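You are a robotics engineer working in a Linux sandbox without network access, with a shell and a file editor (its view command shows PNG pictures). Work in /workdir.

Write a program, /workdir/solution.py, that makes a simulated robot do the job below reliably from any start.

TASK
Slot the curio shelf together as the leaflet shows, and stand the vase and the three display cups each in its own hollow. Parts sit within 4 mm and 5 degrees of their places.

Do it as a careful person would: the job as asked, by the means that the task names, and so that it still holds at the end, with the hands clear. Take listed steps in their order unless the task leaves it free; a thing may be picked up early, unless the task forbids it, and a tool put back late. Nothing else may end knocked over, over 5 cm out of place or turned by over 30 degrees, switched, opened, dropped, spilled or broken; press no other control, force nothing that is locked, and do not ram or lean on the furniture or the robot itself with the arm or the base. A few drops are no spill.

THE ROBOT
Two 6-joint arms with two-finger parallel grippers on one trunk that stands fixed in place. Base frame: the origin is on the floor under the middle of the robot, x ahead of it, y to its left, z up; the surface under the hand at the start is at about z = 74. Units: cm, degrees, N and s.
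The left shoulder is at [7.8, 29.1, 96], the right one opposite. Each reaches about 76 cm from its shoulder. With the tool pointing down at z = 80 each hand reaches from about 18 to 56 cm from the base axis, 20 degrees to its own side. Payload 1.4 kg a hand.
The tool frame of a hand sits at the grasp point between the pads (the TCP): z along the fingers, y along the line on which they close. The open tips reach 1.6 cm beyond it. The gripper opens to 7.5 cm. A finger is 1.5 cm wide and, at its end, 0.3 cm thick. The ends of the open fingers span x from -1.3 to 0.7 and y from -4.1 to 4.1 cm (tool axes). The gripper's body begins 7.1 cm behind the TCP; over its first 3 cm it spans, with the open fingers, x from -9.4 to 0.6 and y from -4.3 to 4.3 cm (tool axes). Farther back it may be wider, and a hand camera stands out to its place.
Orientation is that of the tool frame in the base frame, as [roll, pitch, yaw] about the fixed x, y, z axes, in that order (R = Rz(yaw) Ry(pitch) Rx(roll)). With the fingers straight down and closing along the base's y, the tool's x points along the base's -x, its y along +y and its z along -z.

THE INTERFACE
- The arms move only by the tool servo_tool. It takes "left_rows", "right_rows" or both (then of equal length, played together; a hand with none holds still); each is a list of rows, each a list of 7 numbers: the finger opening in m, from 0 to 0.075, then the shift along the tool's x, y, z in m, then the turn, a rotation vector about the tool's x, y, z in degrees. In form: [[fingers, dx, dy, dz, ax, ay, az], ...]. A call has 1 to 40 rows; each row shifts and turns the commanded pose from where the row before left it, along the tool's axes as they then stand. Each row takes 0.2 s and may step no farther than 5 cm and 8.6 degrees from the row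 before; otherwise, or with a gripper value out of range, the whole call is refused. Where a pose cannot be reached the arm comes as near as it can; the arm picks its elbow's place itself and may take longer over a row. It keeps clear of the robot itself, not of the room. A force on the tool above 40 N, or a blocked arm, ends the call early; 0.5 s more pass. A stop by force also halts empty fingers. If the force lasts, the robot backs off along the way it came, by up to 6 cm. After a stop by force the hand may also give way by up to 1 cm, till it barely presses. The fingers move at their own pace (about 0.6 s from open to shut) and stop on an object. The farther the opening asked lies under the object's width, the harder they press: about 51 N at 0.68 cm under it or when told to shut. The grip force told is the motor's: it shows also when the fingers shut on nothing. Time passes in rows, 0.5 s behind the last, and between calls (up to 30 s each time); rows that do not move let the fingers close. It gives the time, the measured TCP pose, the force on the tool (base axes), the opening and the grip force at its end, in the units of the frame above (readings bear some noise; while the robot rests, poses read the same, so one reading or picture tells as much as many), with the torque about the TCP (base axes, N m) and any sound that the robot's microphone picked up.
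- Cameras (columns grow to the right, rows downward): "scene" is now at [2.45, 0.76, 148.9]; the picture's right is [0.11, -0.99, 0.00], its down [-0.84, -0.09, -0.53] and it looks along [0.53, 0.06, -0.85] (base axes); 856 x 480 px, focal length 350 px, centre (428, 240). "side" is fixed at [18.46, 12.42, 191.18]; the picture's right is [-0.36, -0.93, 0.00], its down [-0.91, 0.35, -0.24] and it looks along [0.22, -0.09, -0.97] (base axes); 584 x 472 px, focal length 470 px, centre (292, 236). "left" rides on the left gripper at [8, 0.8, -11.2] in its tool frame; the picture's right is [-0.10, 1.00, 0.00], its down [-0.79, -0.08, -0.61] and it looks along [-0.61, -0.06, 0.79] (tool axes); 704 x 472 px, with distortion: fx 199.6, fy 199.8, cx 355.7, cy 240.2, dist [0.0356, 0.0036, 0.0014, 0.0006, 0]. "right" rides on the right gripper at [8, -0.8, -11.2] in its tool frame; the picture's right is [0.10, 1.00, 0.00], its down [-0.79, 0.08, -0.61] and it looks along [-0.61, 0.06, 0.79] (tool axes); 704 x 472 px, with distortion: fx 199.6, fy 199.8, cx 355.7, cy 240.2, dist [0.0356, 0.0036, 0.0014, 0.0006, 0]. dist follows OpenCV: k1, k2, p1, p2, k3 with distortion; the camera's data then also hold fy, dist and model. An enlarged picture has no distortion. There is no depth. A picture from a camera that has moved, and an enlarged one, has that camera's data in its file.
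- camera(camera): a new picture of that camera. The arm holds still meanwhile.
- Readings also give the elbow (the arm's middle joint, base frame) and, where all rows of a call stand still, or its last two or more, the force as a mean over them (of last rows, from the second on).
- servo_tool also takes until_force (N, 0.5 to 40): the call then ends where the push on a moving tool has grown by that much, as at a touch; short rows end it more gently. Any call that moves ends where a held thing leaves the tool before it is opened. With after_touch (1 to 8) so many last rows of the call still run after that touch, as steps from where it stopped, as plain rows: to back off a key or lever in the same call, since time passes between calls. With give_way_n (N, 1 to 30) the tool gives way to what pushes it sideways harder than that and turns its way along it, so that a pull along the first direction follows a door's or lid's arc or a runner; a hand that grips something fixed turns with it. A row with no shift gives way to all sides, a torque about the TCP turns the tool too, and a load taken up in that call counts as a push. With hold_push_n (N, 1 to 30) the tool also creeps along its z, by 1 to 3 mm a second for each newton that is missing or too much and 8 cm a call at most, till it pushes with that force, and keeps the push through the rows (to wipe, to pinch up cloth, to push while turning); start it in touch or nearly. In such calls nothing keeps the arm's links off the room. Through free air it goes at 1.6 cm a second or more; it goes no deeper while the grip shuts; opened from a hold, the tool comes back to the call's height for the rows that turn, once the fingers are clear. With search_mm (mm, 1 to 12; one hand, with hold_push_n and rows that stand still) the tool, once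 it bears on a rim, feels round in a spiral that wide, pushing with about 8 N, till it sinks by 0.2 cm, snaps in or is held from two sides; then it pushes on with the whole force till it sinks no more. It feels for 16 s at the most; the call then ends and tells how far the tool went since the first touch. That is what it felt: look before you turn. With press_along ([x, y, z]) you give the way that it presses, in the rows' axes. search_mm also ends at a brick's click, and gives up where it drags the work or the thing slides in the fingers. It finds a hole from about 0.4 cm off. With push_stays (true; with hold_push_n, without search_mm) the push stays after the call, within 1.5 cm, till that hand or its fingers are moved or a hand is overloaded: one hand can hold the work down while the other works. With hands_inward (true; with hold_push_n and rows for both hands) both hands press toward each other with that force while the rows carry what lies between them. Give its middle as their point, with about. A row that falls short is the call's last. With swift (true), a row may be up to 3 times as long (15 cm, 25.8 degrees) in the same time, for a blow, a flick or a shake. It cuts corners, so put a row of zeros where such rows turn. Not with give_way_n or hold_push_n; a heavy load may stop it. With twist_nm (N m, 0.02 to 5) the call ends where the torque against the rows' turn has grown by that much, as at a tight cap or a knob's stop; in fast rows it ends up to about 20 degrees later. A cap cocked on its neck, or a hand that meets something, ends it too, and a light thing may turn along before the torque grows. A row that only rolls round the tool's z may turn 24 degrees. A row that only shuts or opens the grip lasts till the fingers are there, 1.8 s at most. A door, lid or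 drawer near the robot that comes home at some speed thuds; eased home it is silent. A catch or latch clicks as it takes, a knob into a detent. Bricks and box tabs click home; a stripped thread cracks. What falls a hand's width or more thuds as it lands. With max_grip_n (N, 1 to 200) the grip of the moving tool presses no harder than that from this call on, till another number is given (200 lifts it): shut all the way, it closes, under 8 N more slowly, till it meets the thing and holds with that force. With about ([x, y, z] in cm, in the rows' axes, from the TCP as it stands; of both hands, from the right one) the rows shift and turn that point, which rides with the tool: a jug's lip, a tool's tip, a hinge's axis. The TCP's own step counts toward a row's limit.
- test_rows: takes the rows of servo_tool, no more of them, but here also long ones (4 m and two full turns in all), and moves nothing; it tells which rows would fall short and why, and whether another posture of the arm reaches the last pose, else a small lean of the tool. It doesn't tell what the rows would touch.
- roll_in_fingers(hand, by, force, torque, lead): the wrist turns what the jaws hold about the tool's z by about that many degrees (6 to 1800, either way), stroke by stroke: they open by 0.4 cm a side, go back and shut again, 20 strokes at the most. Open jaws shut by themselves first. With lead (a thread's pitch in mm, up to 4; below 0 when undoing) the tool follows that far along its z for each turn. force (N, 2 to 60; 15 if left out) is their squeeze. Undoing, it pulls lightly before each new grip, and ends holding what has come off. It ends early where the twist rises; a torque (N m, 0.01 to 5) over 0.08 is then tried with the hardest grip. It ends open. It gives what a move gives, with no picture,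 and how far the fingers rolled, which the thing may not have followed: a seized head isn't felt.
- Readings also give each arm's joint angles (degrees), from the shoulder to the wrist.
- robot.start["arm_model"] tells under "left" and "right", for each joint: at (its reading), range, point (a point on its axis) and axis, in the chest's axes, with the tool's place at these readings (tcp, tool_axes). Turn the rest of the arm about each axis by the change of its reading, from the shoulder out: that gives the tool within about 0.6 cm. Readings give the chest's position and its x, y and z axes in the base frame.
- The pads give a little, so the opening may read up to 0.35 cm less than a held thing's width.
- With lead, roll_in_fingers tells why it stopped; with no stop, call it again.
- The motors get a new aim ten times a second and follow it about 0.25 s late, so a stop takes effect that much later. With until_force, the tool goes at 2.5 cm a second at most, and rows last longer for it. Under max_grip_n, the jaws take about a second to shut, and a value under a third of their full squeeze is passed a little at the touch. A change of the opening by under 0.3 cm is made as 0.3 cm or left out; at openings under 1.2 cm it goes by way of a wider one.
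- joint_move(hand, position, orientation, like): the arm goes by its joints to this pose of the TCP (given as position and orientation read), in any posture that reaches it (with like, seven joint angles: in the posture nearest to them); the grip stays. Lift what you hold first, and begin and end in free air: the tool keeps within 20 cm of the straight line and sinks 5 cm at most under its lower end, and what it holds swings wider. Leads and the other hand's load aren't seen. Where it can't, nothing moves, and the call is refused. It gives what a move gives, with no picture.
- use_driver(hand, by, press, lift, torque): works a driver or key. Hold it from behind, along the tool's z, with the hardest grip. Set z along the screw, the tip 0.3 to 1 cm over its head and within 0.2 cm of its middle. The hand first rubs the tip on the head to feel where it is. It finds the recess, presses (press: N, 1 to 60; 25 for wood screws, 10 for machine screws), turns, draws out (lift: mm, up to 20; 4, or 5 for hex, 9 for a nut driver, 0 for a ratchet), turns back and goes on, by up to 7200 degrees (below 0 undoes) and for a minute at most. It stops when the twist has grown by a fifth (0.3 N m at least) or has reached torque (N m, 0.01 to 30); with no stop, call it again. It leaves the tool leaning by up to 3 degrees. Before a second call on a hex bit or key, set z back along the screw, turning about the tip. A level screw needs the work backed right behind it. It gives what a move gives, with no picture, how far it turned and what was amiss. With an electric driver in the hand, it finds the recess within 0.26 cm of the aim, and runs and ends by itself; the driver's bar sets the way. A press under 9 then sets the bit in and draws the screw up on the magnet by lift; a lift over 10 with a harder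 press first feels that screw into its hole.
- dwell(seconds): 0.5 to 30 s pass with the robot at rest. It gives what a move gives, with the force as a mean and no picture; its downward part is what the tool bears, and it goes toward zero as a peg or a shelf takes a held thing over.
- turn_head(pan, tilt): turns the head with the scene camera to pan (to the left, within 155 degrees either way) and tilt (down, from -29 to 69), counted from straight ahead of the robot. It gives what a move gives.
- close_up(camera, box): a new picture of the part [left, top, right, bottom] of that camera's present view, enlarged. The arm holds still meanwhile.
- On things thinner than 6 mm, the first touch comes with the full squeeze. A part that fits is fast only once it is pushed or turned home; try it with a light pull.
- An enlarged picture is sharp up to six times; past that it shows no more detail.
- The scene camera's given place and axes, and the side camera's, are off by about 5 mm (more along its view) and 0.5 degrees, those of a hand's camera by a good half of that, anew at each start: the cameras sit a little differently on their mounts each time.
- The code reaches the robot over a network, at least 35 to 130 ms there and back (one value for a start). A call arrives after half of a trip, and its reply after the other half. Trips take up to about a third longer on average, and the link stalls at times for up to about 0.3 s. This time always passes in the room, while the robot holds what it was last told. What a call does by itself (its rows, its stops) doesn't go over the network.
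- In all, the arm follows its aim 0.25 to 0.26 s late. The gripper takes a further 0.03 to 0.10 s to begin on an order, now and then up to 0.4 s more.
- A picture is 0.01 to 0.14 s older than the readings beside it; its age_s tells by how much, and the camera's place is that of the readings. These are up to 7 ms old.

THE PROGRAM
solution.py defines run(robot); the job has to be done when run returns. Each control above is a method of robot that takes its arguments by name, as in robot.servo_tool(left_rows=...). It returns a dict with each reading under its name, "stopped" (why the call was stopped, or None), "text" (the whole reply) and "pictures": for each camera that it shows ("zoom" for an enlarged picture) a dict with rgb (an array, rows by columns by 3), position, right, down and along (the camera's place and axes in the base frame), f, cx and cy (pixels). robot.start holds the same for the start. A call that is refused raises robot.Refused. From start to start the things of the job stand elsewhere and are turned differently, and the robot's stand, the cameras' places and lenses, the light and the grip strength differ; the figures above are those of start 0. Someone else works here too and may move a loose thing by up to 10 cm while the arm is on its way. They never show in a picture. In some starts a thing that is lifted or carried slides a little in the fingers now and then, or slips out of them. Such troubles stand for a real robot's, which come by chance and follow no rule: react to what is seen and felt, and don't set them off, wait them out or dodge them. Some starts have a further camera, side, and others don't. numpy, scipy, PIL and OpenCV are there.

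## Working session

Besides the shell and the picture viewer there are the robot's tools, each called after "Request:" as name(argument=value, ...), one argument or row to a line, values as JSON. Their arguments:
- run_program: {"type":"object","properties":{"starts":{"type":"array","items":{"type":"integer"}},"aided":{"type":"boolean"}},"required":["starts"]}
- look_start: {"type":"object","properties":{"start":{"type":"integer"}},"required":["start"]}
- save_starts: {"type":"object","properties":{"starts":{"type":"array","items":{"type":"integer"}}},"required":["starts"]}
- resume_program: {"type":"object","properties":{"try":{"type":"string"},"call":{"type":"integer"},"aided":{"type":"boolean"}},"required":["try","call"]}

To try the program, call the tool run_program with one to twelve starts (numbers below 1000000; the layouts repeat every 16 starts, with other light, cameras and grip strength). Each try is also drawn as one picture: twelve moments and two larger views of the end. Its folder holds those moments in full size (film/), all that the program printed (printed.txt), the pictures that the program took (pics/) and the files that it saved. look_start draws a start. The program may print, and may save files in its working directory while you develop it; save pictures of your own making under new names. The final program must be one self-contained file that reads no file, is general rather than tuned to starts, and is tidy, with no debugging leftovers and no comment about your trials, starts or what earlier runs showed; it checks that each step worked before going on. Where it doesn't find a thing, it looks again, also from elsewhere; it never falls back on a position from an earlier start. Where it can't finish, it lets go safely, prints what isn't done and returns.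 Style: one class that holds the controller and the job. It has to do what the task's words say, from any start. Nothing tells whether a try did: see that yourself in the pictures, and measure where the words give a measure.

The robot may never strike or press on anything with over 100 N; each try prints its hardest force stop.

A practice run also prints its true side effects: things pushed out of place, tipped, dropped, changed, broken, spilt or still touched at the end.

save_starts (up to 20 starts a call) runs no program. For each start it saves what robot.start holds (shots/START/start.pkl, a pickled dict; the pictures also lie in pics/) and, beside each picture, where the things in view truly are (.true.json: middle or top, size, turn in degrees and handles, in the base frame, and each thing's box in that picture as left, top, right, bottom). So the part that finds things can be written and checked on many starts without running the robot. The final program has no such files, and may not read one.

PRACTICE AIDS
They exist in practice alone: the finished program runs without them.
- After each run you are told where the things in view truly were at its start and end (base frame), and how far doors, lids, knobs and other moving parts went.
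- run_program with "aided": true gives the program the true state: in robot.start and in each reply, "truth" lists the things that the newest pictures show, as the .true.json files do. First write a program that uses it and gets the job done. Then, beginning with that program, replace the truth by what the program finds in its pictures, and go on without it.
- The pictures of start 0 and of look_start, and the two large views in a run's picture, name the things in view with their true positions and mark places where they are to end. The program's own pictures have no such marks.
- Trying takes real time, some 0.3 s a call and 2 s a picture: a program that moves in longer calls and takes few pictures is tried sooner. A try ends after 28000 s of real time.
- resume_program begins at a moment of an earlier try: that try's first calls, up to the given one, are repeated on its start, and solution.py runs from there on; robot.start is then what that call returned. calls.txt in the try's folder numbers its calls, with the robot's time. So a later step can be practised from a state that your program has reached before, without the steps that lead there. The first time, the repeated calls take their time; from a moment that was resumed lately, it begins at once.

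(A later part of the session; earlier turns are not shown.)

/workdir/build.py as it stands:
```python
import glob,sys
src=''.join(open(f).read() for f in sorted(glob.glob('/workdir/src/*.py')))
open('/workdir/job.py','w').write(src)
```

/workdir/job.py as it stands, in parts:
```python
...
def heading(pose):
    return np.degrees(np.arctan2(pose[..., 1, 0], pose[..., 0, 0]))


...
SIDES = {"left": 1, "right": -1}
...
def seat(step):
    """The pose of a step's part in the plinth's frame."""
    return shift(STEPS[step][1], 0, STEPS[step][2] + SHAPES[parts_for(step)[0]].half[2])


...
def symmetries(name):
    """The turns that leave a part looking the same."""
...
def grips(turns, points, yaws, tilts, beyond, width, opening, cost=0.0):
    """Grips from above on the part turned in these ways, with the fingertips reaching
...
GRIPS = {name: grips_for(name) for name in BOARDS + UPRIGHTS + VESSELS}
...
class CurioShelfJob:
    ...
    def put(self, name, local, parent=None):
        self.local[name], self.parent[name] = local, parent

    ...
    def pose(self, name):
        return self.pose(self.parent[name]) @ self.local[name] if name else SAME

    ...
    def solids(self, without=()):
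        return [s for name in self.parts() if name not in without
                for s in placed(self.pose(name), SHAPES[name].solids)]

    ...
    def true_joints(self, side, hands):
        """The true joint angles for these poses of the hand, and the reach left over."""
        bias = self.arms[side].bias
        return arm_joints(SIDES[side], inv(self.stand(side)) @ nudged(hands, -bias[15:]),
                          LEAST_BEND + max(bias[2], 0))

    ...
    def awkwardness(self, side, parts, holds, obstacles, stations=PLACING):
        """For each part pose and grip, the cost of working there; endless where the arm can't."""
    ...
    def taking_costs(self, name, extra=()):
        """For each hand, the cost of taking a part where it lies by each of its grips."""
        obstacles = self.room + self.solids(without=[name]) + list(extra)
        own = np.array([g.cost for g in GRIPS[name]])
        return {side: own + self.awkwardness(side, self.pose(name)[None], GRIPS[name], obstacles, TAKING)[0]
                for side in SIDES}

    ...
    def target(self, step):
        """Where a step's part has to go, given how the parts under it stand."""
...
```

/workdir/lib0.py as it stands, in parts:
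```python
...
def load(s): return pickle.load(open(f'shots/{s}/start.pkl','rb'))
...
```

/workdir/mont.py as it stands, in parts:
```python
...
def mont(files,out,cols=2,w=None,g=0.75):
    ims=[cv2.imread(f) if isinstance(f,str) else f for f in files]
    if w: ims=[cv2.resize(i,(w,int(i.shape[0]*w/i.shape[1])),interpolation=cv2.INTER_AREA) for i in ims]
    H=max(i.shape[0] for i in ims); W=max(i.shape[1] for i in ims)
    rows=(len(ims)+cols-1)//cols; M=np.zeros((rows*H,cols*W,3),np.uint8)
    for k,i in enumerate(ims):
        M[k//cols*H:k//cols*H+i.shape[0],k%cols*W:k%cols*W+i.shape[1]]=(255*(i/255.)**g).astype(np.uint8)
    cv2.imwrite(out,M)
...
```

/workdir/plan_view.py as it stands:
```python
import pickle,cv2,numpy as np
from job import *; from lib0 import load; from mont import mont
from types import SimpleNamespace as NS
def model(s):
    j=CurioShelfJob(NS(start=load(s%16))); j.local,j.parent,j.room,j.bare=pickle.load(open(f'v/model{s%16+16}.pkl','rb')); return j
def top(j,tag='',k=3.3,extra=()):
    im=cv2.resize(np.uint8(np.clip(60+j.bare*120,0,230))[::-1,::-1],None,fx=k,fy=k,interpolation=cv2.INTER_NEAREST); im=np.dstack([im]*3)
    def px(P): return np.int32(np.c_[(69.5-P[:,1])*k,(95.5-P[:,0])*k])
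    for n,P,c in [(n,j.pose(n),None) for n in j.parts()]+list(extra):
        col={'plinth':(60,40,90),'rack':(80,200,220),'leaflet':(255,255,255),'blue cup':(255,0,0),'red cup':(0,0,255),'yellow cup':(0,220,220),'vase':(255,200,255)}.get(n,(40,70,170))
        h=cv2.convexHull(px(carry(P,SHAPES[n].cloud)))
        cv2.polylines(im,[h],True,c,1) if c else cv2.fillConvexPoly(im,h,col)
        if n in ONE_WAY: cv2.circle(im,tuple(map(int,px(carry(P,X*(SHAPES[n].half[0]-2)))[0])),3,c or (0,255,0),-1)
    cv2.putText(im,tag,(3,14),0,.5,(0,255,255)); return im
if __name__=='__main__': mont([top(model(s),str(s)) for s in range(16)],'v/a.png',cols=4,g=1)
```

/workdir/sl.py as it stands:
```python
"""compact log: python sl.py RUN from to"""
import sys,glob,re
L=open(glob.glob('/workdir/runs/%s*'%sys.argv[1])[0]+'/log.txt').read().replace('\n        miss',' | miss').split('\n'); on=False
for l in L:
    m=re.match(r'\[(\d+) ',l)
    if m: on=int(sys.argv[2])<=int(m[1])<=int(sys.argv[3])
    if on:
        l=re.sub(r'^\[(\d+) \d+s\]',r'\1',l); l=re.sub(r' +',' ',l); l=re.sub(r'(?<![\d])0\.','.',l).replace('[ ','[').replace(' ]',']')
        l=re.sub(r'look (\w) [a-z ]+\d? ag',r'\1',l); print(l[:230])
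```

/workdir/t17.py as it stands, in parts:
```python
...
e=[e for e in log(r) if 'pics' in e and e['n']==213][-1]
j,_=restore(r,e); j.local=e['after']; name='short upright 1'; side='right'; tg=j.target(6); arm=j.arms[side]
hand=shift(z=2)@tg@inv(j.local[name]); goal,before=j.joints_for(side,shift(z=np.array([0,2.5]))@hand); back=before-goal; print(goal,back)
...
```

```bash
cd /workdir
cp -r src src_v3; python ins.py 021; cat exp1.py | head -70
```

```text
32 149 r medium board OK h1.85,1.79@.03,-.08 e-.09,-.01,.04|h.33,.66@-.01,-.03|w|h.01,.41@.08,-.09|w|h.03,.49@.11,-.21|h.00,.01@.01,-.01
32 399 r short upright FAIL h2.37,2.04@-.14,.24 e-.05,.00,-.05|h1.51,1.10@-.02,.38
33 63 r short upright OK h3.60,3.59@-.06,-.43 e-.04,-.01,-.00|h1.52,1.53@.17,-.08|h1.50,1.51@.07,-.01|h.55,.54@-.07,.06|w|h.10,.05@-.05,.11|h.01,.00@-.02,-.01
33 148 r medium board OK h2.08,2.11@.06,-.01 e.02,.04,-.00|h.04,.32@.05,-.03|w|h.01,.43@.03,-.04|w|h.01,.49@.06,-.07|h.02,.02@.01,-.01
36 143 r medium board OK h2.01,2.09@.05,.02 e-.05,.00,-.05|h1.42,1.03@.14,-.01|w|h.37,.01@.02,.14|w|h.47,.05@.05,.14|h.00,-.01@.03,.01
39 23 r short upright FAIL h1.84,1.83@-.00,.09 e-.13,-.15,.04|h1.48,1.40@-.15,.39
39 424 l short board OK h1.89,1.93@.02,-.01 e.08,-.09,-.09|h1.25,1.06@-.09,-.08|w|h.11,.08@-.15,.02|h.01,-.01@.00,.04
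41 246 l short upright FAIL h1.89,1.93@.03,-.06 e.03,-.27,-.09|h1.17,1.12@.04,.35|w|h1.23,1.14@.03,.64
41 265 l short upright FAIL h2.07,2.05@-.07,-.03 e-.05,-.27,-.13|h.14,.10@-.00,-.58
41 445 l short upright OK h2.05,2.10@.04,-.03 e.03,.02,-.05|h.35,.32@.04,.13|w|h.05,.14@-.03,.11|h.00,.01@-.02,-.01
41 478 r short upright FAIL h1.97,1.99@.05,.02 e-.16,-.18,-.03|h.44,.47@.07,-.06|w|h-.08,.11@.03,-.27
41 491 r short upright FAIL h2.85,2.81@.08,-.03 e-.03,-.15,.02|h.77,.70@.06,-.18|w|h-.07,.07@.06,-.27
41 550 r short board OK h2.03,2.01@-.04,.04 e-.06,-.07,-.08|h.30,.51@.03,-.03|w|h.06,.25@-.01,-.03|h-.01,-.04@-.00,-.04
43 73 r tall upright OK h1.93,1.93@-.01,.02 e-.01,-.00,.03|h1.14,1.11@-.09,-.13|w|h.03,.04@-.07,-.00|h.00,.00@.00,.01
43 351 r short upright FAIL h1.94,1.92@.42,-.28 e-.07,.12,.02|h1.31,1.65@.59,-.63
44 75 r tall upright FAIL h2.20,2.21@.09,.06 e.38,.16,-.10|h1.24,1.42@.24,-.17
44 89 r tall upright OK h1.73,1.90@.16,.60 e.21,.10,.50|w|h.19,.30@-.03,.24|h.06,.07@-.01,-.00
44 270 l medium board OK h1.89,1.95@.08,-.03 e-.00,-.06,.02|h.43,1.13@-.02,.03|w|h.02,.14@.07,.02|h.02,.02@.04,-.03
44 510 l short upright FAIL h2.02,2.02@-.05,.09 e-.06,-.10,.01|h1.35,1.35@.05,.45
44 521 l short upright FAIL h1.84,1.84@.07,.09 e.04,-.08,.03|h1.57,1.50@-.59,.82
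44 534 l short upright FAIL h1.92,1.94@-.01,.06 e.01,-.05,.01|h1.33,1.34@-.26,.49
44 544 l short upright FAIL h1.98,1.99@-.09,.10 e.02,-.02,-.04|h1.20,1.19@-.82,.26
46 85 r tall upright FAIL h1.77,1.75@.02,.02 e.11,-.52,.36|h.67,.72@.11,-.14|w|h.50,.59@.05,-.24
46 98 r tall upright OK h1.86,1.89@-.09,.04 e.07,-.23,.27|h.35,.44@.04,.21|w|h.56,.63@.08,-.11|w|h.48,.56@.05,.02|h.02,.02@.01,-.02
46 207 l vase FAIL h.91,.91@.01,.06 e-.00,.01,.01|h.52,.52@-.06,.17|h.27,.27@-.09,.11|h.33,.33@-.25,-.02
46 281 l long board FAIL h1.97,2.01@-.04,.00 e.02,-.17,-.01|h1.31,.01@-.04,-.11|w|h1.09,.03@-.22,-.02|w|h1.02,.00@-.28,-.04
46 301 l long board FAIL h2.10,2.14@-.00,-.01 e.04,-.19,-.08|h1.31,.10@.06,-.04|w|h.99,-.03@-.44,.09|w|h.69,-.05@-.59,.03
46 317 l long board FAIL h2.23,2.15@.10,.03 e-.30,-.11,-.01|h1.53,1.26@.00,.35|w|h1.56,.07@.11,-.11|w|h1.26,-.02@-.06,.14
46 336 l long board FAIL h2.09,2.03@.09,.03 e.01,-.09,-.04|h1.23,.43@-.12,.43|w|h1.73,-.68@-.05,-.06|w|h1.33,-1.17@-.15,-.11
46 355 l long board FAIL h2.12,2.14@.03,.00 e-.00,-.09,.03|h.03,.12@.00,-.12|h-.03,-2.42@-.63,-.16
46 393 l tall upright OK h1.88,1.89@.01,.10 e-.01,-.06,.19|h1.29,1.23@.07,-.13|w|h.18,.11@-.14,-.13|h.19,.18@-.18,-.03
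{'upright': 'direct 33, worked in 2, failed 11, looks/try 4.9', 'tall': 'direct 5, worked in 4, failed 2, looks/try 6.0', 'board': 'direct 13, worked in 6, failed 5, looks/try 5.6', 'cup': 'direct 18, worked in 0, failed 0, looks/try 4.5', 'vase': 'direct 7, worked in 0, failed 1, looks/try 4.8'}
from devjob import *
class Exp(Dev):
    def shake(s,side,name,sway,tilt,push,turns=3,ff=True,per=10):
        arm,points=s.arms[side],carry(s.pose(name),feet(name))
        phase=np.linspace(0,2*turns*np.pi,per*turns+1); env=np.sqrt(np.abs(np.sin(phase/2/turns)))
        yaw=.3/max(norm(points[0]-points[1]),6)*np.sin(2*phase/turns)
        c,n=env*np.cos(phase),env*np.sin(phase); pivot=shift(*points.mean(0))
        T=twist(np.c_[sway*c,sway*n,-push*env,-tilt*DEGREE*n,tilt*DEGREE*c,yaw])
        line=s.joints_for(side,pivot@T@inv(pivot)@s.hand_model(side,arm.aim,arm.bias))
        keep=job.FRICTION.copy()
        if not ff: way=arm.way.copy(); job.FRICTION[:]=0
        try: s.play(side,line+arm.aim-line[0],free=False)
        finally:
            job.FRICTION[:]=keep
            if not ff: arm.way=way
    def builtin(s,side,name):
        arm=s.arms[side]; s.glide_by(side,1.0*Z,free=False)
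        r=s.robot.servo_tool(**{side+'_rows':[[0,0,0,0,0,0,0]]*3},hold_push_n=10,search_mm=4,press_along=(-s.pose(side)[2,:3]).tolist()); s.note(r)
        print('     builtin:',r['text'].split('stops so far')[-1].split('head pan')[-1][-260:].replace('\n','|')); s.lost=True
    def resync(s,side):
        r=s.reading; s.note(s.robot.joint_move(hand=side,position=r[side+'_position'],orientation=r[side+'_orientation']))
        arm=s.arms[side]; T=shift(*r[side+'_position'])@turn(Z,r[side+'_orientation'][2])@turn(Y,r[side+'_orientation'][1])@turn(X,r[side+'_orientation'][0])
        arm.command=arm_joints(arm.sign,inv(s.chest)@T,1)[0]; arm.aim=arm.joints; arm.way=np.zeros(6); s.lost=False
    def th(s,name,target):
        c=[t for t in s.robot.truth if t['name']==s.tname(name)]
        if not c: return np.nan,np.nan
        t=min(c,key=lambda t:norm(t['centre']-s.pose(name)[:3,3])); return round(t['centre'][2]-(83.2 if 'tall' in name else 79.6),1),t['tilt']
    def run(s):
        rng=np.random.default_rng(int(abs(s.reading['left_position'][0])*100)); s.look_around(); step=int(rng.integers(3)); s.lost=False
        names=[n for n in s.parts() if n in parts_for(step)]
        name,plan=min(((n,s.plan(n,s.target(step))) for n in names),key=lambda p:p[1].cost)
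        s.pick(plan.side,name,plan.grip); plan=s.plan(name,s.target(step))
        while plan.next_grip: s.hand_over(name,plan); plan=s.plan(name,s.target(step))
        side=s.parent[name]; target=lambda:s.target(step); S=STRATS(s,side,name); k=0; since=0
        def relabel():
            costs=s.awkwardness(side,target()@symmetries(name),[s.present_grip(name)],s.room+s.solids(without=[name])); s.local[name]=s.local[name]@inv(symmetries(name)[costs.argmin()])
        relabel(); s.move(side,shift(z=4)@target()@inv(s.local[name]),-Z); s.miss(side,name,target,[])
        print('SETUP',side,name,step,s.arms[side].joints)
        while time.time()-s.t0<LIMIT:
          try:
            off=rng.uniform(-1,1,3)*[.15,.25,1.5]
            s.move(side,shift(z=2)@target()@shift(*off[:2])@turn(Z,off[2])@inv(s.local[name]),-Z)
            _,above,_=s.miss(side,name,target,[]); at=carry(inv(target())@s.pose(name),feet(name)).mean(0)[:2]
            s.glide_by(side,-(above.mean()+.25)*Z,speed=.4,free=False); _,ab,_=s.miss(side,name,target,[]); h0=s.th(name,target); rec=dict(at=at,off=off,h0=h0,e0=ab.max(),at0=carry(inv(target())@s.pose(name),feet(name)).mean(0)[:2]); since+=1
            if not h0[0]<.15:
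                key=list(S)[k%len(S)]; k+=1; l=s.local[name]; p=s.pose('plinth'); S[key](); _,ab,le=s.miss(side,name,target,[])
                rec.update(key=key,h1=s.th(name,target),e1=ab.max(),piv=norm(offset(l,s.local[name])[3:])/DEGREE,pl=norm(offset(p,s.pose('plinth'))[:3]))
            print('TRIAL',{a:(np.round(b,2).tolist() if not isinstance(b,str) else b) for a,b in rec.items()})
            if since>6 and rec.get('h1',h0)[0]<.25 and not s.lost:
                grip=s.arms[side].grip; s.put(name,seat(step),'plinth'); s.let_go(side); plan=s.plan(name,target()) 
                costs=s.taking_costs(name)[side]; s.take(side,name,GRIPS[name][costs.argmin()]); since=0; s.glide_by(side,3*Z); s.look(side,name); relabel()
            else: s.glide_by(side,3*Z)
            if s.lost: s.resync(side)
          except Trouble as t:
            print('Setback',t)
            if s.parent[name]!=side or not s.holds(side): return
            s.glide_by(side,3*Z)
LIMIT=1300
def STRATS(s,side,name):
    return dict(w25=lambda:s.shake(side,name,.25,0,0),w60=lambda:s.shake(side,name,.6,0,.75),push=lambda:s.shake(side,name,0,0,2.5,turns=1),
        rock=lambda:s.shake(side,name,.3,2.5,.5),nf90=lambda:s.shake(side,name,1.1,0,.75,ff=False,per=8),search=lambda:s.builtin(side,name))
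def run(robot):
    j=Exp(Proxy(robot)); j.log=[]; j.t0=time.time()
    try: j.run()
    except Exception: traceback.print_exc(limit=-4,file=__import__('sys').stdout)
    j.say('END real %.0fs'%(time.time()-j.t0)); pickle.dump(j.log,open('log.pkl','wb'))
```

```bash
cd /workdir; python ev2.py 021 | cut -c1-1500; grep -n "HANDOVER\|TAKE" runs/021_start44*/log.txt | sed -n 4,14p | cut -c1-200; cat t8.py; cat lib0.py | head -30
```

```text
== 32 115(TL medium board) !! call 116 [stopped in row 6 (left hand): the held thing left the tool; the commanded pose is now the measured one] [-10.1, 13.3, 0.0, 136.6, 30.4, 73.0, -92.8] [-0.2, -10.9, 0.0, 74.3, 50.1, 89.9, 0.1]; 115 Setback: the left arm stopped: stopped in row 6 (left hand): the held thing left the tool; the commanded pose is now the measured one.; 123 S built 3; 158(PR medium board) wiggle; 297(PR long board) ** call 299 tall upright at [54.5 3.1 83.2] -93.0 nearest known [53.9 3.1 83.4]; 421(PR u2) NOT IN; 509(TL red cup) ** call 510 display cup at [40.9 46.3 75.5] 37.0 nearest known [40 46.5 75.5]; 530(PL red cup) S built 12; 530 Setback: the vase is out of reach.; 534 S built 12; 534 Setback: the vase is out of reach.; 538 S built 12; 538 Setback: the vase is out of reach.; 542 S built 12; 542 Setback: the vase is out of reach.; 546 S built 12; 546 Setback: the vase is out of reach.; 550 S built 12; 550 Setback: the vase is out of reach.; 554 S built 12; 554 Not in place: vase
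== 33 75(PR u4) wiggle; 332(TL yellow cup) ** call 333 display cup at [41.9 34.7 75.5] 75.0 nearest known [41.1 35.1 75.5]
== 36 156(PR medium board) wiggle; 179(TL blue cup) ** call 180 display cup at [35.9 46.5 75.5] 165.0 nearest known [35.3 46.6 75.5]; 204(PL blue cup) Setback: the vase is out of reach.; 208 S built 5; 208 Setback: the vase is out of reach.; 212 S built 5; 212 Setback: the vase is out of reach.; 216 S built 5; 216 Setback: the vase is out of reach.; 220 S built 5; 220 Setback: the vase is out of reach.; 224 S built 5; 224 Setback: the vase is out of reach.; 228 S built 5; 228 Setback: the vase is out of reach.; 232 S built 5; 232 Not in place: vase, short upright, long board, yellow cup, short upright, short upright, short board, red cup
== 39 39(PR u5) NOT IN; 236(TR long board) ** call 237 long shelf board at [43.1 10.4 74.6] -88.0 nearest known [40 3.7 74.6]; 238 Setback: the long board isnt where it was.; 245 S built 7; 434(PL short board) wiggle
== 41 261(PL u3) wiggle; 265 NOT IN; 357(TL yellow cup) PLACE left yellow cup on None; 379 S built 8; 455(PL u1) wiggle; 491(PR u2) NOT IN; 500(PR u2) wiggle; 504 NOT IN; 562(PR short board) wiggle; 585(TL red cup) PLACE left red cup on None; 602 NOT IN; 602 PLACE left red cup on None; 621 NOT IN; 621 PLACE left red cup on None; 647 NOT IN; 647 Setback: the red cup cant be put down.; 653 S built 12; 653 PLACE left red cup on None; 659 Setback: the plinth isnt where it should be.; 665 S built 12; 665 PLACE left red cup on None; 681 NOT IN; 681 Setback: there is no free spot for the red cup.; 687 S built 12 off {red cup: [0.9, 0.5, -0.2]}; 687 Setback: there is no free spot for the red cup.; 693 S built 12 off {red cup: [0.9, 0.5, -0.3]}; 693 Setback: there is no free spot for the red cup.; 699 S built 12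 off {red cup: [0.9, 0.6, -0.2]}; 699 Setback: there is no free spot for the red cup.; 705 S built 12 off {red cup: [0.9, 0.4, -0.3]}; 705 Setback: there is no free spot for the red cup.; 711 S built 12 off {red cup: [0.9, 0.6, -0.2]}; 711 Not in place: red cup
== 43 85(PR tall upR) wiggle; 106(TL long board) PLACE left long board on None; 124 S built 3; 373(PR u2) NOT IN
== 44 89(PR tall upR) NOT IN; 101(PR tall upR) wiggle; 159(TL medium board) !! call 161 ["left hand out of reach, approached as far as the arm can: row 20 (row 20: the arm would meet the robots body; short by 0.4 cm and 2.0 degrees)", the left forearm leant on something, up to 22 N] [96.0, -18.4, 0.0, 109; 159 !! call 162 [the left forearm leant on something, up to 23 N] [85.2, -16.0, 0.0, 102.3, 77.5, 140.8, -43.1] [40.7, 19.1, 0.0, 67.4, 61.3, 46.0, -81.8]; 159 Setback: the left arm stopped: out of reach.; 159 !! call 164 [the left forearm leant on something, up to 9 N] [94.7, -11.9, 0.0, 92.1, 87.0, 142.4, -26.2] [40.7, 19.1, 0.0, 67.5, 61.2, 46.0, -81.8]; 159 !! call 165 [the left forearm leant on something, up to 9 N] [94.7, -11.8, 0.0, 92.1, 87.0, 142.4, -26.2] [40.7, 21.3, 0.0, 56.5, 68.8, 46.1, -81.5]; 159 !! call 166 [the left forearm leant on something, up to 7 N] [6.4, -9.7, 0.0, 66.3, 51.7, 95.2, -3.4] [40.7, 21.4, 0.0, 56.3, 68.8, 46.1, -81.5]; 171 S built 3; 203(TR medium board) !! call 204 ["left hand out of reach, approached as far as the arm can: row 1 (row 1: the arm cant take that pose from this posture; short by 0.0 cm and 3.0 degrees)"] [43.5, -12.2, 0.0, 144.6, -21.2, 51.6, -46.1] [29.5, -35.4, 0.; 203 Setback: the left arm stopped: out of reach.; 213 S built 3 off {medium board: [0.6, -0.6, -0.1]}; 244(TR medium board) !! call 245 ["left hand out of reach, approached as far as the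 arm can: row 1 (row 1: the arm cant take that pose from this posture; sho
== 46 94(PR tall upR) wiggle; 98 NOT IN; 110(PR tall upR) wiggle; 224(PL vase) NOT IN; 294(PL long board) wiggle; 301 NOT IN; 307(PL long board) ** call 308 tall upright at [47.2 24.8 83.3] -76.0 nearest known [46.6 24.7 83.5]; 310 wiggle; 317 NOT IN; 329(PL long board) wiggle; 335 ** call 336 uat [51.1 6.9 87.7] -76.0 nearest known [51.5 6.4 86.8]; 336 NOT IN; 336(PL long board) ** call 337 uat [50.7 5.8 86 ] -69.0 nearest known [51.5 6.4 86.8]; 348 wiggle; 355 NOT IN; 364(PL long board) ** call 365 display cup at [52.8 1.2 85.3] 74.0 nearest known [52.5 2.1 85 ]; 368 Setback: the long board doesnt sit right.; 375 S missing [blue cup] built 4 off {u3: [8.8, 18.2, -5.0]}; 385(TL tall upR) ** call 386 long shelf board at [49.4 14.8 92.3] 103.0 nearest known [48.9 15.4 92.5]; 387 Setback: the tall upright isnt in the left hand as it should be.; 387 ** call 388 long shelf board at [49.4 14.8 95 ] 103.0 nearest known [49.3 15.6 94.6]; 387 ** call 389 long shelf board at [43.7 29.5 111 ] 171.0 nearest known [49.3 15.6 94.6]; 393 S missing [long board, u3, blue cup] built 4; 393(PL tall upR) ** call 394 long shelf board at [43.5 25.1 103.5] 142.0 nearest known [43.7 29.5 111 ]; 393 ** call 395 long shelf board at [48.4 14.1 90.2] 104.0 nearest known [49.2 14.9 90.8]; 403 wiggle; 415 S missing [u3, blue cup] built 5; 415 Setback: the blue cup is nowhere to be seen.; 435 S missing [u3, blue cup] built 5; 435 Setback: the blue cup is nowhere to be seen.; 455 S missing [u3, blue cup] b
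70:[113 214s] TAKE right medium board w 5.8 at [-3.49 -0.    1.33] q [68. 50. 82. 33. 87. -7.]
76:[122 238s] HANDOVER medium board [ 30.68 -13.76  95.39] cost 9.4
78:[124 245s] TAKE left medium board w 1.2 at [ 2.14 -1.9   0.  ] q [ 66.   8. 127. -15.  84. -91.]
84:[139 274s] HANDOVER medium board [33.23 -0.58 98.81] cost 15.0
86:[141 281s] TAKE right medium board w 1.35 at [ 8.32 -0.24  1.35] q [ 20.   9. 128.  41.  29.  77.]
92:[156 315s] HANDOVER medium board [ 29.52   3.84 104.92] cost 9.5
94:[159 327s] TAKE left medium board w 1.2 at [2.77 1.98 0.  ] q [  67.  -21.  134.   17.  129. -106.]
102:[171 362s] HANDOVER medium board [29.72 -3.53 94.79] cost 7.9
104:[173 371s] TAKE left medium board w 1.2 at [0.27 1.98 0.  ] q [  70.    1.  130.   12.  121. -109.]
111:[191 410s] HANDOVER medium board [ 28.04  -4.11 100.21] cost 11.6
113:[193 419s] TAKE right medium board w 1.2 at [-2.23 -1.98  0.  ] q [ 26. -37. 158. -14.  35. -48.]
import sys,time; exec(open('build.py').read())
from plan_view import *
np.set_printoptions(precision=0,suppress=True,linewidth=200)
def desc(n,g):
    return {5.8:'w',1.2:'f',5.1:'',2.6:''}.get(g.width,'e')
for s in map(int,sys.argv[1:]):
    j=model(s); out=[]; t0=time.time(); left=list(POSTS)
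    for k,(kind,x,z,_) in enumerate(STEPS):
        names=left if kind=='short upright' else [kind]
        loc=shift(x,0,z+SHAPES[names[0]].half[2]); T=j.pose('plinth')@loc
        ps={n:j.plan(n,T) for n in names}; n=min(ps,key=lambda n:ps[n].cost); p=ps[n]; t='%s%s%.1f'%(p.side[0].upper(),desc(n,p.grip),p.cost)
        while p.next_grip is not None and len(t)<20:
            o=OTHER[p.side]; j.put(n,inv(p.next_grip.pose),o); j.arms[o].grip=p.next_grip; t+='>'+desc(n,p.next_grip); p=j.plan(n,T)
            if not np.isfinite(p.cost): t+='!'
        if n in left: left.remove(n)
        j.put(n,loc,'plinth'); out.append(t)
    print(s,'%.0fs'%(time.time()-t0),' '.join(out),flush=True)
import pickle, json, glob, numpy as np, cv2
def load(s): return pickle.load(open(f'shots/{s}/start.pkl','rb'))
def truth(s):
    out={}
    for f in glob.glob(f'shots/{s}/pics/*.true.json'):
        for t in json.load(open(f))['things']:
            out[(t['name'],tuple(t['centre']))]=t
    return list(out.values())
def pic(path):
    d=json.load(open(path+'.json'))
    for k in ('position','right','down','along'): d[k]=np.array(d[k],float)
    d['rgb']=cv2.imread(path+'.png')[:,:,::-1].copy()
    return d
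def proj(c,P):
    P=np.asarray(P,float)-c['position']
    z=P@c['along']; x=P@c['right']/z; y=P@c['down']/z
    if 'dist' in c:
        k1,k2,p1,p2,k3=c['dist']; r=x*x+y*y; s=1+k1*r+k2*r*r
        x,y=x*s+2*p1*x*y+p2*(r+2*x*x), y*s+p1*(r+2*y*y)+2*p2*x*y
    return np.stack([c['cx']+c['f']*x,c['cy']+c.get('fy',c['f'])*y],-1)
def ortho(c,o,ex,ey,w,h,s):
    u,v=np.meshgrid((np.arange(int(w*s))+.5)/s-w/2,(np.arange(int(h*s))+.5)/s-h/2)
    P=np.asarray(o)+u[...,None]*np.asarray(ex)+v[...,None]*np.asarray(ey)
    q=proj(c,P).astype(np.float32)-0.5
    return cv2.remap(c['rgb'],q[...,0],q[...,1],cv2.INTER_CUBIC)
def grid(im,w,h,s):
    im=im.copy()
    for x in range(-int(w/2),int(w/2)+1):
        u=int((x+w/2)*s); cv2.line(im,(u,0),(u,8),(0,255,255),1); cv2.putText(im,str(x),(u-6,20),0,0.35,(0,255,255))
    for y in range(-int(h/2),int(h/2)+1):
```

```bash
cd /workdir; cat plan_view.py | head -40; export OMP_NUM_THREADS=1; (python t8.py 16 17 18 19 20 21 22 23 > /tmp/p1.txt &) ; python t8.py 24 25 26 27 28 29 30 31 > /tmp/p2.txt; sleep 8; cat /tmp/p1.txt /tmp/p2.txt
```

```text
import pickle,cv2,numpy as np
from job import *; from lib0 import load; from mont import mont
from types import SimpleNamespace as NS
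def model(s):
    j=CurioShelfJob(NS(start=load(s%16))); j.local,j.parent,j.room,j.bare=pickle.load(open(f'v/model{s%16+16}.pkl','rb')); return j
def top(j,tag='',k=3.3,extra=()):
    im=cv2.resize(np.uint8(np.clip(60+j.bare*120,0,230))[::-1,::-1],None,fx=k,fy=k,interpolation=cv2.INTER_NEAREST); im=np.dstack([im]*3)
    def px(P): return np.int32(np.c_[(69.5-P[:,1])*k,(95.5-P[:,0])*k])
    for n,P,c in [(n,j.pose(n),None) for n in j.parts()]+list(extra):
        col={'plinth':(60,40,90),'rack':(80,200,220),'leaflet':(255,255,255),'blue cup':(255,0,0),'red cup':(0,0,255),'yellow cup':(0,220,220),'vase':(255,200,255)}.get(n,(40,70,170))
        h=cv2.convexHull(px(carry(P,SHAPES[n].cloud)))
        cv2.polylines(im,[h],True,c,1) if c else cv2.fillConvexPoly(im,h,col)
        if n in ONE_WAY: cv2.circle(im,tuple(map(int,px(carry(P,X*(SHAPES[n].half[0]-2)))[0])),3,c or (0,255,0),-1)
    cv2.putText(im,tag,(3,14),0,.5,(0,255,255)); return im
if __name__=='__main__': mont([top(model(s),str(s)) for s in range(16)],'v/a.png',cols=4,g=1)
16 13s Lf0.9 Lf1.5 Rf1.0 Lw5.8>f L0.3 L0.6 Lf2.1 Lw6.7>f L1.5 Rf6.3>f Rf2.7 Lw5.4>f L0.8
17 15s Lf3.4 Rf2.4 Rf0.6 Lw4.7>f L0.5 L0.7 Rf5.5>f Lw5.5>f L0.9 Rf5.7>f Rw4.2 Lw5.3>f L1.7
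18 7s Lf1.1 Rf1.1 Rf0.8 Lw1.9 L0.4 L0.8 Lw2.0 Lw5.6>f L1.1 Rf2.4 Rf1.8 Lw5.3>f L2.0
19 7s Lf1.2 Rf0.6 Rf0.4 Lw1.5 L0.3 L1.1 Rf1.7 Rw5.4>f L0.8 Rf1.4 Rf0.9 Lw5.9>f L1.6
20 11s Lf0.9 Lf1.4 Rf5.5>f Lw5.8>f L0.7 L6.1 Lf1.8 Lw7.8>f L0.6 Rf6.0>f Rf6.3>f Rw5.7>f L0.9
21 6s Lf0.9 Rf0.8 Rf0.8 Lw6.1>f L0.5 L0.8 Rf1.4 Lw5.3>f L0.9 Rf1.5 Rf1.6 Lw5.4>f L2.2
22 6s Lf1.8 Rf1.3 Rf0.8 Lw2.0 L0.3 L1.2 Lw2.3 Lw5.6>f L0.8 Rf3.4 Rf1.6 Lw5.3>f L1.4
23 5s Rf1.2 Rf0.6 Rf0.6 Lw1.5 L0.4 L1.2 Rf1.1 Rw4.3>f L2.1 Rf1.4 Rf0.8 Lw5.7>f L4.0
24 17s Lf1.6 Lf3.4 Rf0.9 Lw6.9>f L0.5 L0.4 Rf5.6>f Lw4.5>f L0.6 Rf5.6>f Rf2.7 Lw5.6>f L1.4
25 11s Rf5.6>f Rf1.5 Rf0.9 Lw4.4>f L0.7 L1.3 Rf5.9>f Lw4.8>f L3.1 Rf6.1>f Rf1.7 Lw5.3>f Linf
26 5s Lw2.0 Rf0.8 Rf0.7 Lw1.3 L0.3 L0.8 Rf1.6 Rw4.8>f L1.3 Rf1.8 Rf1.1 Lw5.4>f L1.6
27 9s Lf1.2 Rf1.8 Rf0.8 Lw1.9 L0.2 L0.6 Rf5.7>f Lwinf L0.5 Rf7.0>f Rf1.5 Lw5.5>f L0.8
28 5s Rf0.3 Rf0.9 Rf2.9 Rw10.5>f>f L0.5 L0.3 Rf0.7 Lw6.5>f L0.4 Rf1.3 Lw2.6 Rw7.1>f L1.1
29 10s Lf0.9 Lf1.4 Rf1.0 Lw5.1>f L0.4 L0.7 Lf2.3 Lw5.9>f L0.9 Rf6.0>f Rf2.1 Lw5.2>f L1.7
30 4s Rf0.5 Rf0.9 Rf3.9 Lw6.8>f L1.2 L0.2 Rf0.8 Lw1.0 L0.3 Rf1.4 Lf2.9 Rw6.8>w L0.6
31 5s Lf0.9 Rf0.7 Rf0.5 Lw2.6 L0.3 L0.5 Rf1.7 Lw1.8 L0.6 Rf1.4 Rf1.0 Lw5.8>f L1.1
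```

```bash
cd /workdir; cat > t27.py <<'E'
import sys; from plan_view import *
ims=[]
for s in map(int,sys.argv[1:]):
    j=model(s); ims.append(top(j,str(s),k=5))
    print(s,{n:(j.pose(n)[:3,3].round(1).tolist(),round(float(heading(j.pose(n))))) for n in ['plinth','medium board','long board','short board','vase','red cup']})
mont(ims,'v/a.png',cols=2,g=1)
E
python t27.py 4 9 11 12
```

```text
4 {'plinth': ([59.9, 18.2, 75.3], 92), 'medium board': ([38.3, 28.7, 74.6], -91), 'long board': ([47.8, 20.6, 74.6], -97), 'short board': ([42.0, 1.5, 74.6], 165), 'vase': ([81.2, 45.2, 78.8], -3), 'red cup': ([51.4, 43.8, 75.5], -1)}
9 {'plinth': ([62.3, 2.2, 75.3], -87), 'medium board': ([39.3, 10.1, 74.6], -90), 'long board': ([49.2, -2.5, 74.6], -78), 'short board': ([36.8, -12.1, 74.6], 101), 'vase': ([45.5, 31.3, 78.8], -1), 'red cup': ([72.2, 32.1, 75.5], 1)}
11 {'plinth': ([53.1, 13.9, 75.3], -90), 'medium board': ([33.1, 17.1, 74.6], -102), 'long board': ([64.1, 11.9, 74.6], 89), 'short board': ([32.7, -5.3, 74.6], 103), 'vase': ([62.8, 43.3, 78.8], 2), 'red cup': ([48.7, 39.5, 75.4], 0)}
12 {'plinth': ([50.0, 7.2, 75.3], 93), 'medium board': ([23.0, 9.9, 74.6], -106), 'long board': ([36.6, 3.4, 74.6], -91), 'short board': ([20.8, -9.4, 74.6], 77), 'vase': ([51.9, 34.0, 78.8], 0), 'red cup': ([48.8, 43.9, 75.5], -3)}
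```

View /workdir/v/a.png

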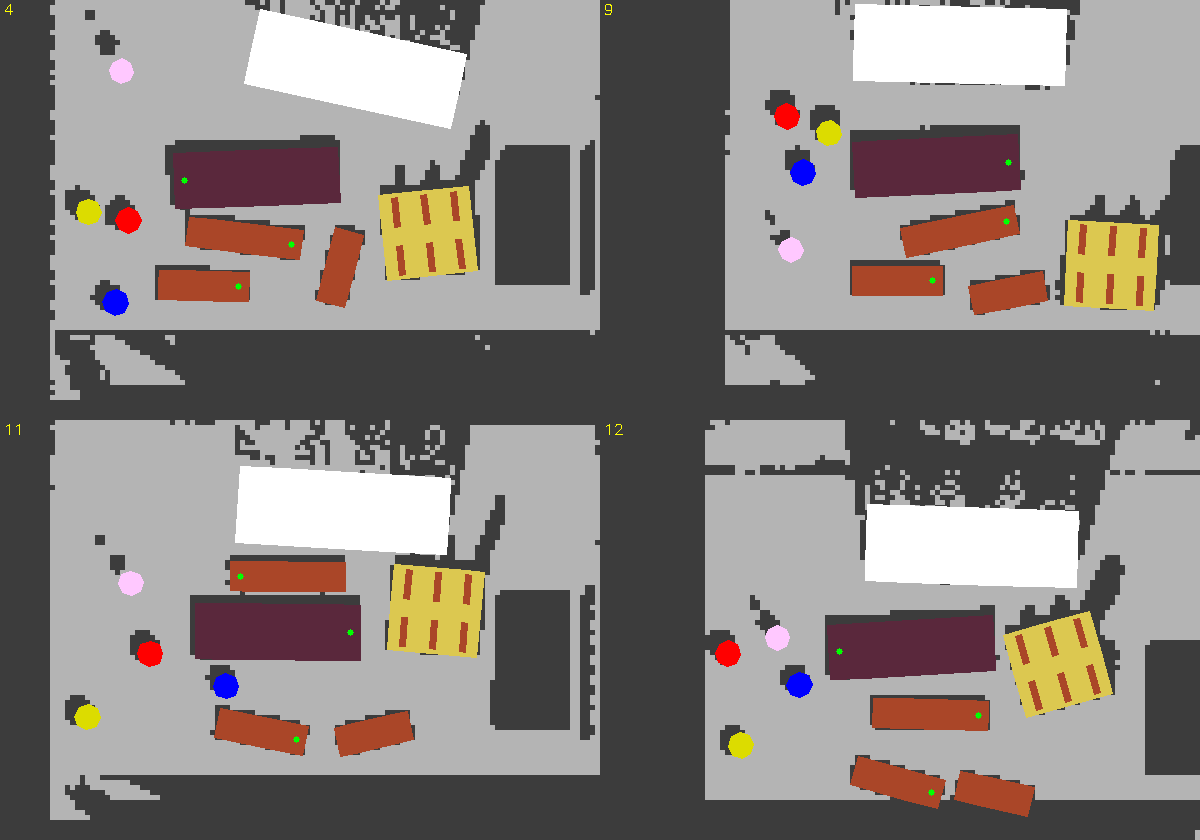

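```bash
cd /workdir; cat > t28.py <<'E'
import sys; from plan_view import *
import job
np.set_printoptions(precision=1,suppress=True,linewidth=220)
j=model(12); n='medium board'
for k,u in zip(range(3),['short upright 1','short upright 2','tall upright']): j.put(u,seat(k),'plinth'); j.built[k]=u
T=j.target(3); G=GRIPS[n]; obs=j.room+j.solids(without=[n])
tc=j.taking_costs(n)
def show(c,tag):
    for w in (5.8,1.2,1.35):
        I=[k for k in np.argsort(c) if G[k].width==w and np.isfinite(c[k])][:6]
        print(tag,w,len([k for k in range(len(G)) if G[k].width==w and np.isfinite(c[k])]),[('%.1f'%c[k],G[k].pose[:3,3].round(1).tolist(),G[k].pose[:3,2].round(1).tolist()) for k in I[:4]])
for s in SIDES:
    show(tc[s],'take '+s); show(j.awkwardness(s,T@symmetries(n),G,obs).min(0),'place '+s)
E
python t28.py
```

```text
take left 5.8 20 [('1.1', [-5.0, 0.0, 1.3], [0.6, 0.0, -0.8]), ('1.1', [-3.0, 0.0, 1.3], [0.6, 0.0, -0.8]), ('1.1', [-4.8, 0.0, 1.3], [0.4, 0.0, -0.9]), ('1.3', [-2.6, 0.0, 1.4], [0.4, -0.0, -0.9])]
take left 1.2 0 []
take left 1.35 0 []
place left 5.8 5 [('0.9', [-1.0, -0.0, 1.3], [-0.6, 0.0, -0.8]), ('1.2', [1.0, -0.0, 1.3], [-0.6, 0.0, -0.8]), ('1.4', [-3.0, -0.0, 1.3], [-0.6, 0.0, -0.8]), ('1.5', [2.8, -0.0, 1.3], [-0.4, 0.0, -0.9])]
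place left 1.2 1 [('1.8', [0.3, 2.0, 0.0], [0.3, -1.0, -0.0])]
place left 1.35 0 []
take right 5.8 12 [('1.0', [-1.5, -0.0, 1.3], [-0.3, 0.0, -1.0]), ('1.0', [-3.5, -0.0, 1.3], [-0.3, 0.0, -1.0]), ('1.2', [-3.2, -0.0, 1.3], [-0.4, 0.0, -0.9]), ('1.6', [0.2, -0.0, 1.3], [-0.1, 0.0, -1.0])]
take right 1.2 0 []
take right 1.35 0 []
place right 5.8 11 [('0.8', [-5.0, 0.0, 1.3], [0.6, 0.0, -0.8]), ('1.0', [-3.0, 0.0, 1.3], [0.6, 0.0, -0.8]), ('1.1', [-4.6, 0.0, 1.4], [0.4, -0.0, -0.9]), ('1.1', [-4.8, 0.0, 1.4], [0.6, -0.0, -0.8])]
place right 1.2 1 [('2.0', [-0.3, 2.0, 0.0], [-0.3, -1.0, -0.0])]
place right 1.35 0 []
```

```bash
cd /workdir; cat > t29.py <<'E'
import sys,glob; from plan_view import *
np.set_printoptions(precision=2,suppress=True,linewidth=220)
log=pickle.load(open(glob.glob('runs/021_start36*/log.pkl')[0],'rb'))
e=[e for e in log if e.get('step')==5][0]
j=model(4); vars(j).update(e['state'])
print(j.pose('vase')[:3,3],j.arms['left'].bias, [t for t in log[0]['truth'] if 'vase' in t['name']])
v=j.pose('vase'); bearing=np.degrees(np.arctan2(v[1,3]-30,v[0,3]-6)); print(bearing,heading(v))
for name,G in (('now',GRIPS['vase']),('fine',grips([SAME],[(0,0,4.5)],np.arange(0,360,2.),np.arange(50,91,2.),0.9,2.6,5))):
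    H=v@np.array([g.pose for g in G]); q,sp=j.true_joints('left',H); k=np.argsort(-sp)[:3]
    print(name,sp[k],q[k],H[k,:3,2],H[k,:3,3])
print(j.room[2][1], j.room[2][0])
E
python t29.py; cat start0/pics/000_scene.json | head -5 >/dev/null; python - <<'E'
from lib0 import *
s=load(4); print(s['arm_model']['left'])
E
```

```text
[80.02 45.22 78.8 ] [ 0.5  -0.29  0.35 -1.44  0.54  0.19  0.   -0.   -0.    0.   -0.02  0.   -1.63  0.15  0.1  -0.11 -0.18 -0.05  0.    0.   -0.  ] [{'name': 'bud vase', 'centre': [81.2, 45.4, 78.8], 'size': [5.0, 5.0, 9.6], 'yaw': 18.0, 'tilt': 0, 'foot_top_z': [74.0, 83.6]}]
11.623327617768656 1.0802318006127127
now [-0.43 -0.46 -2.03] [[ -8.78  90.32  23.11 -13.17 102.18   2.26]
 [-14.12  90.33  23.11 -13.18  77.23  -2.21]
 [ -9.07  85.89  23.11   1.44 101.33   4.26]] [[ 0.92  0.35 -0.17]
 [ 0.98  0.02 -0.17]
 [ 0.88  0.34 -0.34]] [[79.33 44.96 83.15]
 [79.28 45.21 83.15]
 [79.31 44.95 83.28]]
fine [0.4  0.38 0.38] [[-11.45  92.86  27.95 -30.8   89.71   0.08]
 [-10.87  92.95  27.76 -30.7   92.29   0.08]
 [-11.45  92.01  27.68 -27.68  89.71   0.07]] [[ 0.98  0.19  0.  ]
 [ 0.97  0.23  0.  ]
 [ 0.98  0.19 -0.03]] [[79.33 45.09 83.02]
 [79.33 45.07 83.02]
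 [79.32 45.09 83.04]]
[ 50.    84.25 100.  ] [[  -1.     -0.     -0.   -100.  ]
 [   0.     -1.      0.     59.25]
 [  -0.     -0.     -1.     -0.  ]
 [  -0.     -0.      1.   -200.  ]
 [   0.      1.     -0.   -109.25]
 [   1.     -0.     -0.   -200.  ]]
{'at': [24.41, 4.97, 0.0, 89.64, 85.23, 90.39, 23.98], 'range': [[-148.0, 173.0], [-88.0, 118.0], [0.0, 0.0], [2.0, 175.0], [-88.0, 88.0], [2.0, 178.0], [-118.0, 118.0]], 'point': [[6.0, 30.0, -4.09], [7.82, 29.17, 0.0], [7.82, 29.17, 0.0], [9.9, 28.23, 26.3], [32.58, 17.93, 30.31], [36.2, 16.29, 22.92], [32.62, 17.94, 19.38]], 'axis': [[0.0, 0.0, -1.0], [0.4133, 0.9106, 0.0], [0.0, 0.0, 0.0], [0.4133, 0.9106, 0.0], [0.4133, 0.9106, 0.0], [0.9106, -0.4133, 0.0027], [-0.0052, -0.005, 1.0]], 'slides': [False, False, False, False, False, False, False], 'tcp': [28.29, 18.04, 6.26], 'tool_axes': [[-1.0, 0.0075, -0.0052], [0.0075, 1.0, 0.0051], [0.0052, 0.005, -1.0]]}
```

```bash
cd /workdir; python sl.py 021_start44 191 213 | cut -c1-330; sed -n '200,206p' runs/021_start44*/calls.txt | cut -c1-400
```

```text
191 l .59/.78 hand [. -.01 .01] .0° part [-.05 -.02 .] .9°
191 HANDOVER medium board [28.04 -4.11 100.21] cost 11.6
193 l .69/.86 hand [-.12 .09 .04] .4° part [.06 -.04 .97] 1.3°
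193 TAKE right medium board w 1.2 at [-2.23 -1.98 .] q [26. -37. 158. -14. 35. -48.]
196 r .87/.85 hand [-.12 -.63 .06] 1.0° part [-.09 .05 -.83] .8° err [.07 .07 .04] yaw -.1
199 r .90/.87 hand [.05 .31 -.02] .1° part [-.01 .02 -.02] .3° err [.04 .07 .07] yaw -.3
202 r .87/.85 hand [-.01 -.19 -.07] .4° part [. -.01 -.01] .1° err [.11 .06 .07] yaw -.3
203 width 1.17 55.1
 !! call 204 ["left hand out of reach, approached as far as the arm can: row 1 (row 1: the arm can't take that pose from this posture; short by .0 cm and 3.0 degrees)"] [43.5, -12.2, .0, 144.6, -21.2, 51.6, -46.1] [29.5, -35.4, .0
Setback: the left arm stopped: out of reach.
213 SURVEY 1s missing [] built 3 off {'medium board': [.6, -.6, -.1]}
213 HANDOVER medium board [28.04 -4.11 100.21] cost 6.1
200 437.8 s servo_tool
201 437.8 s close_up
202 437.9 s close_up
203 440.2 s servo_tool
204 441.6 s servo_tool
205 442.6 s servo_tool
206 445.6 s servo_tool
```

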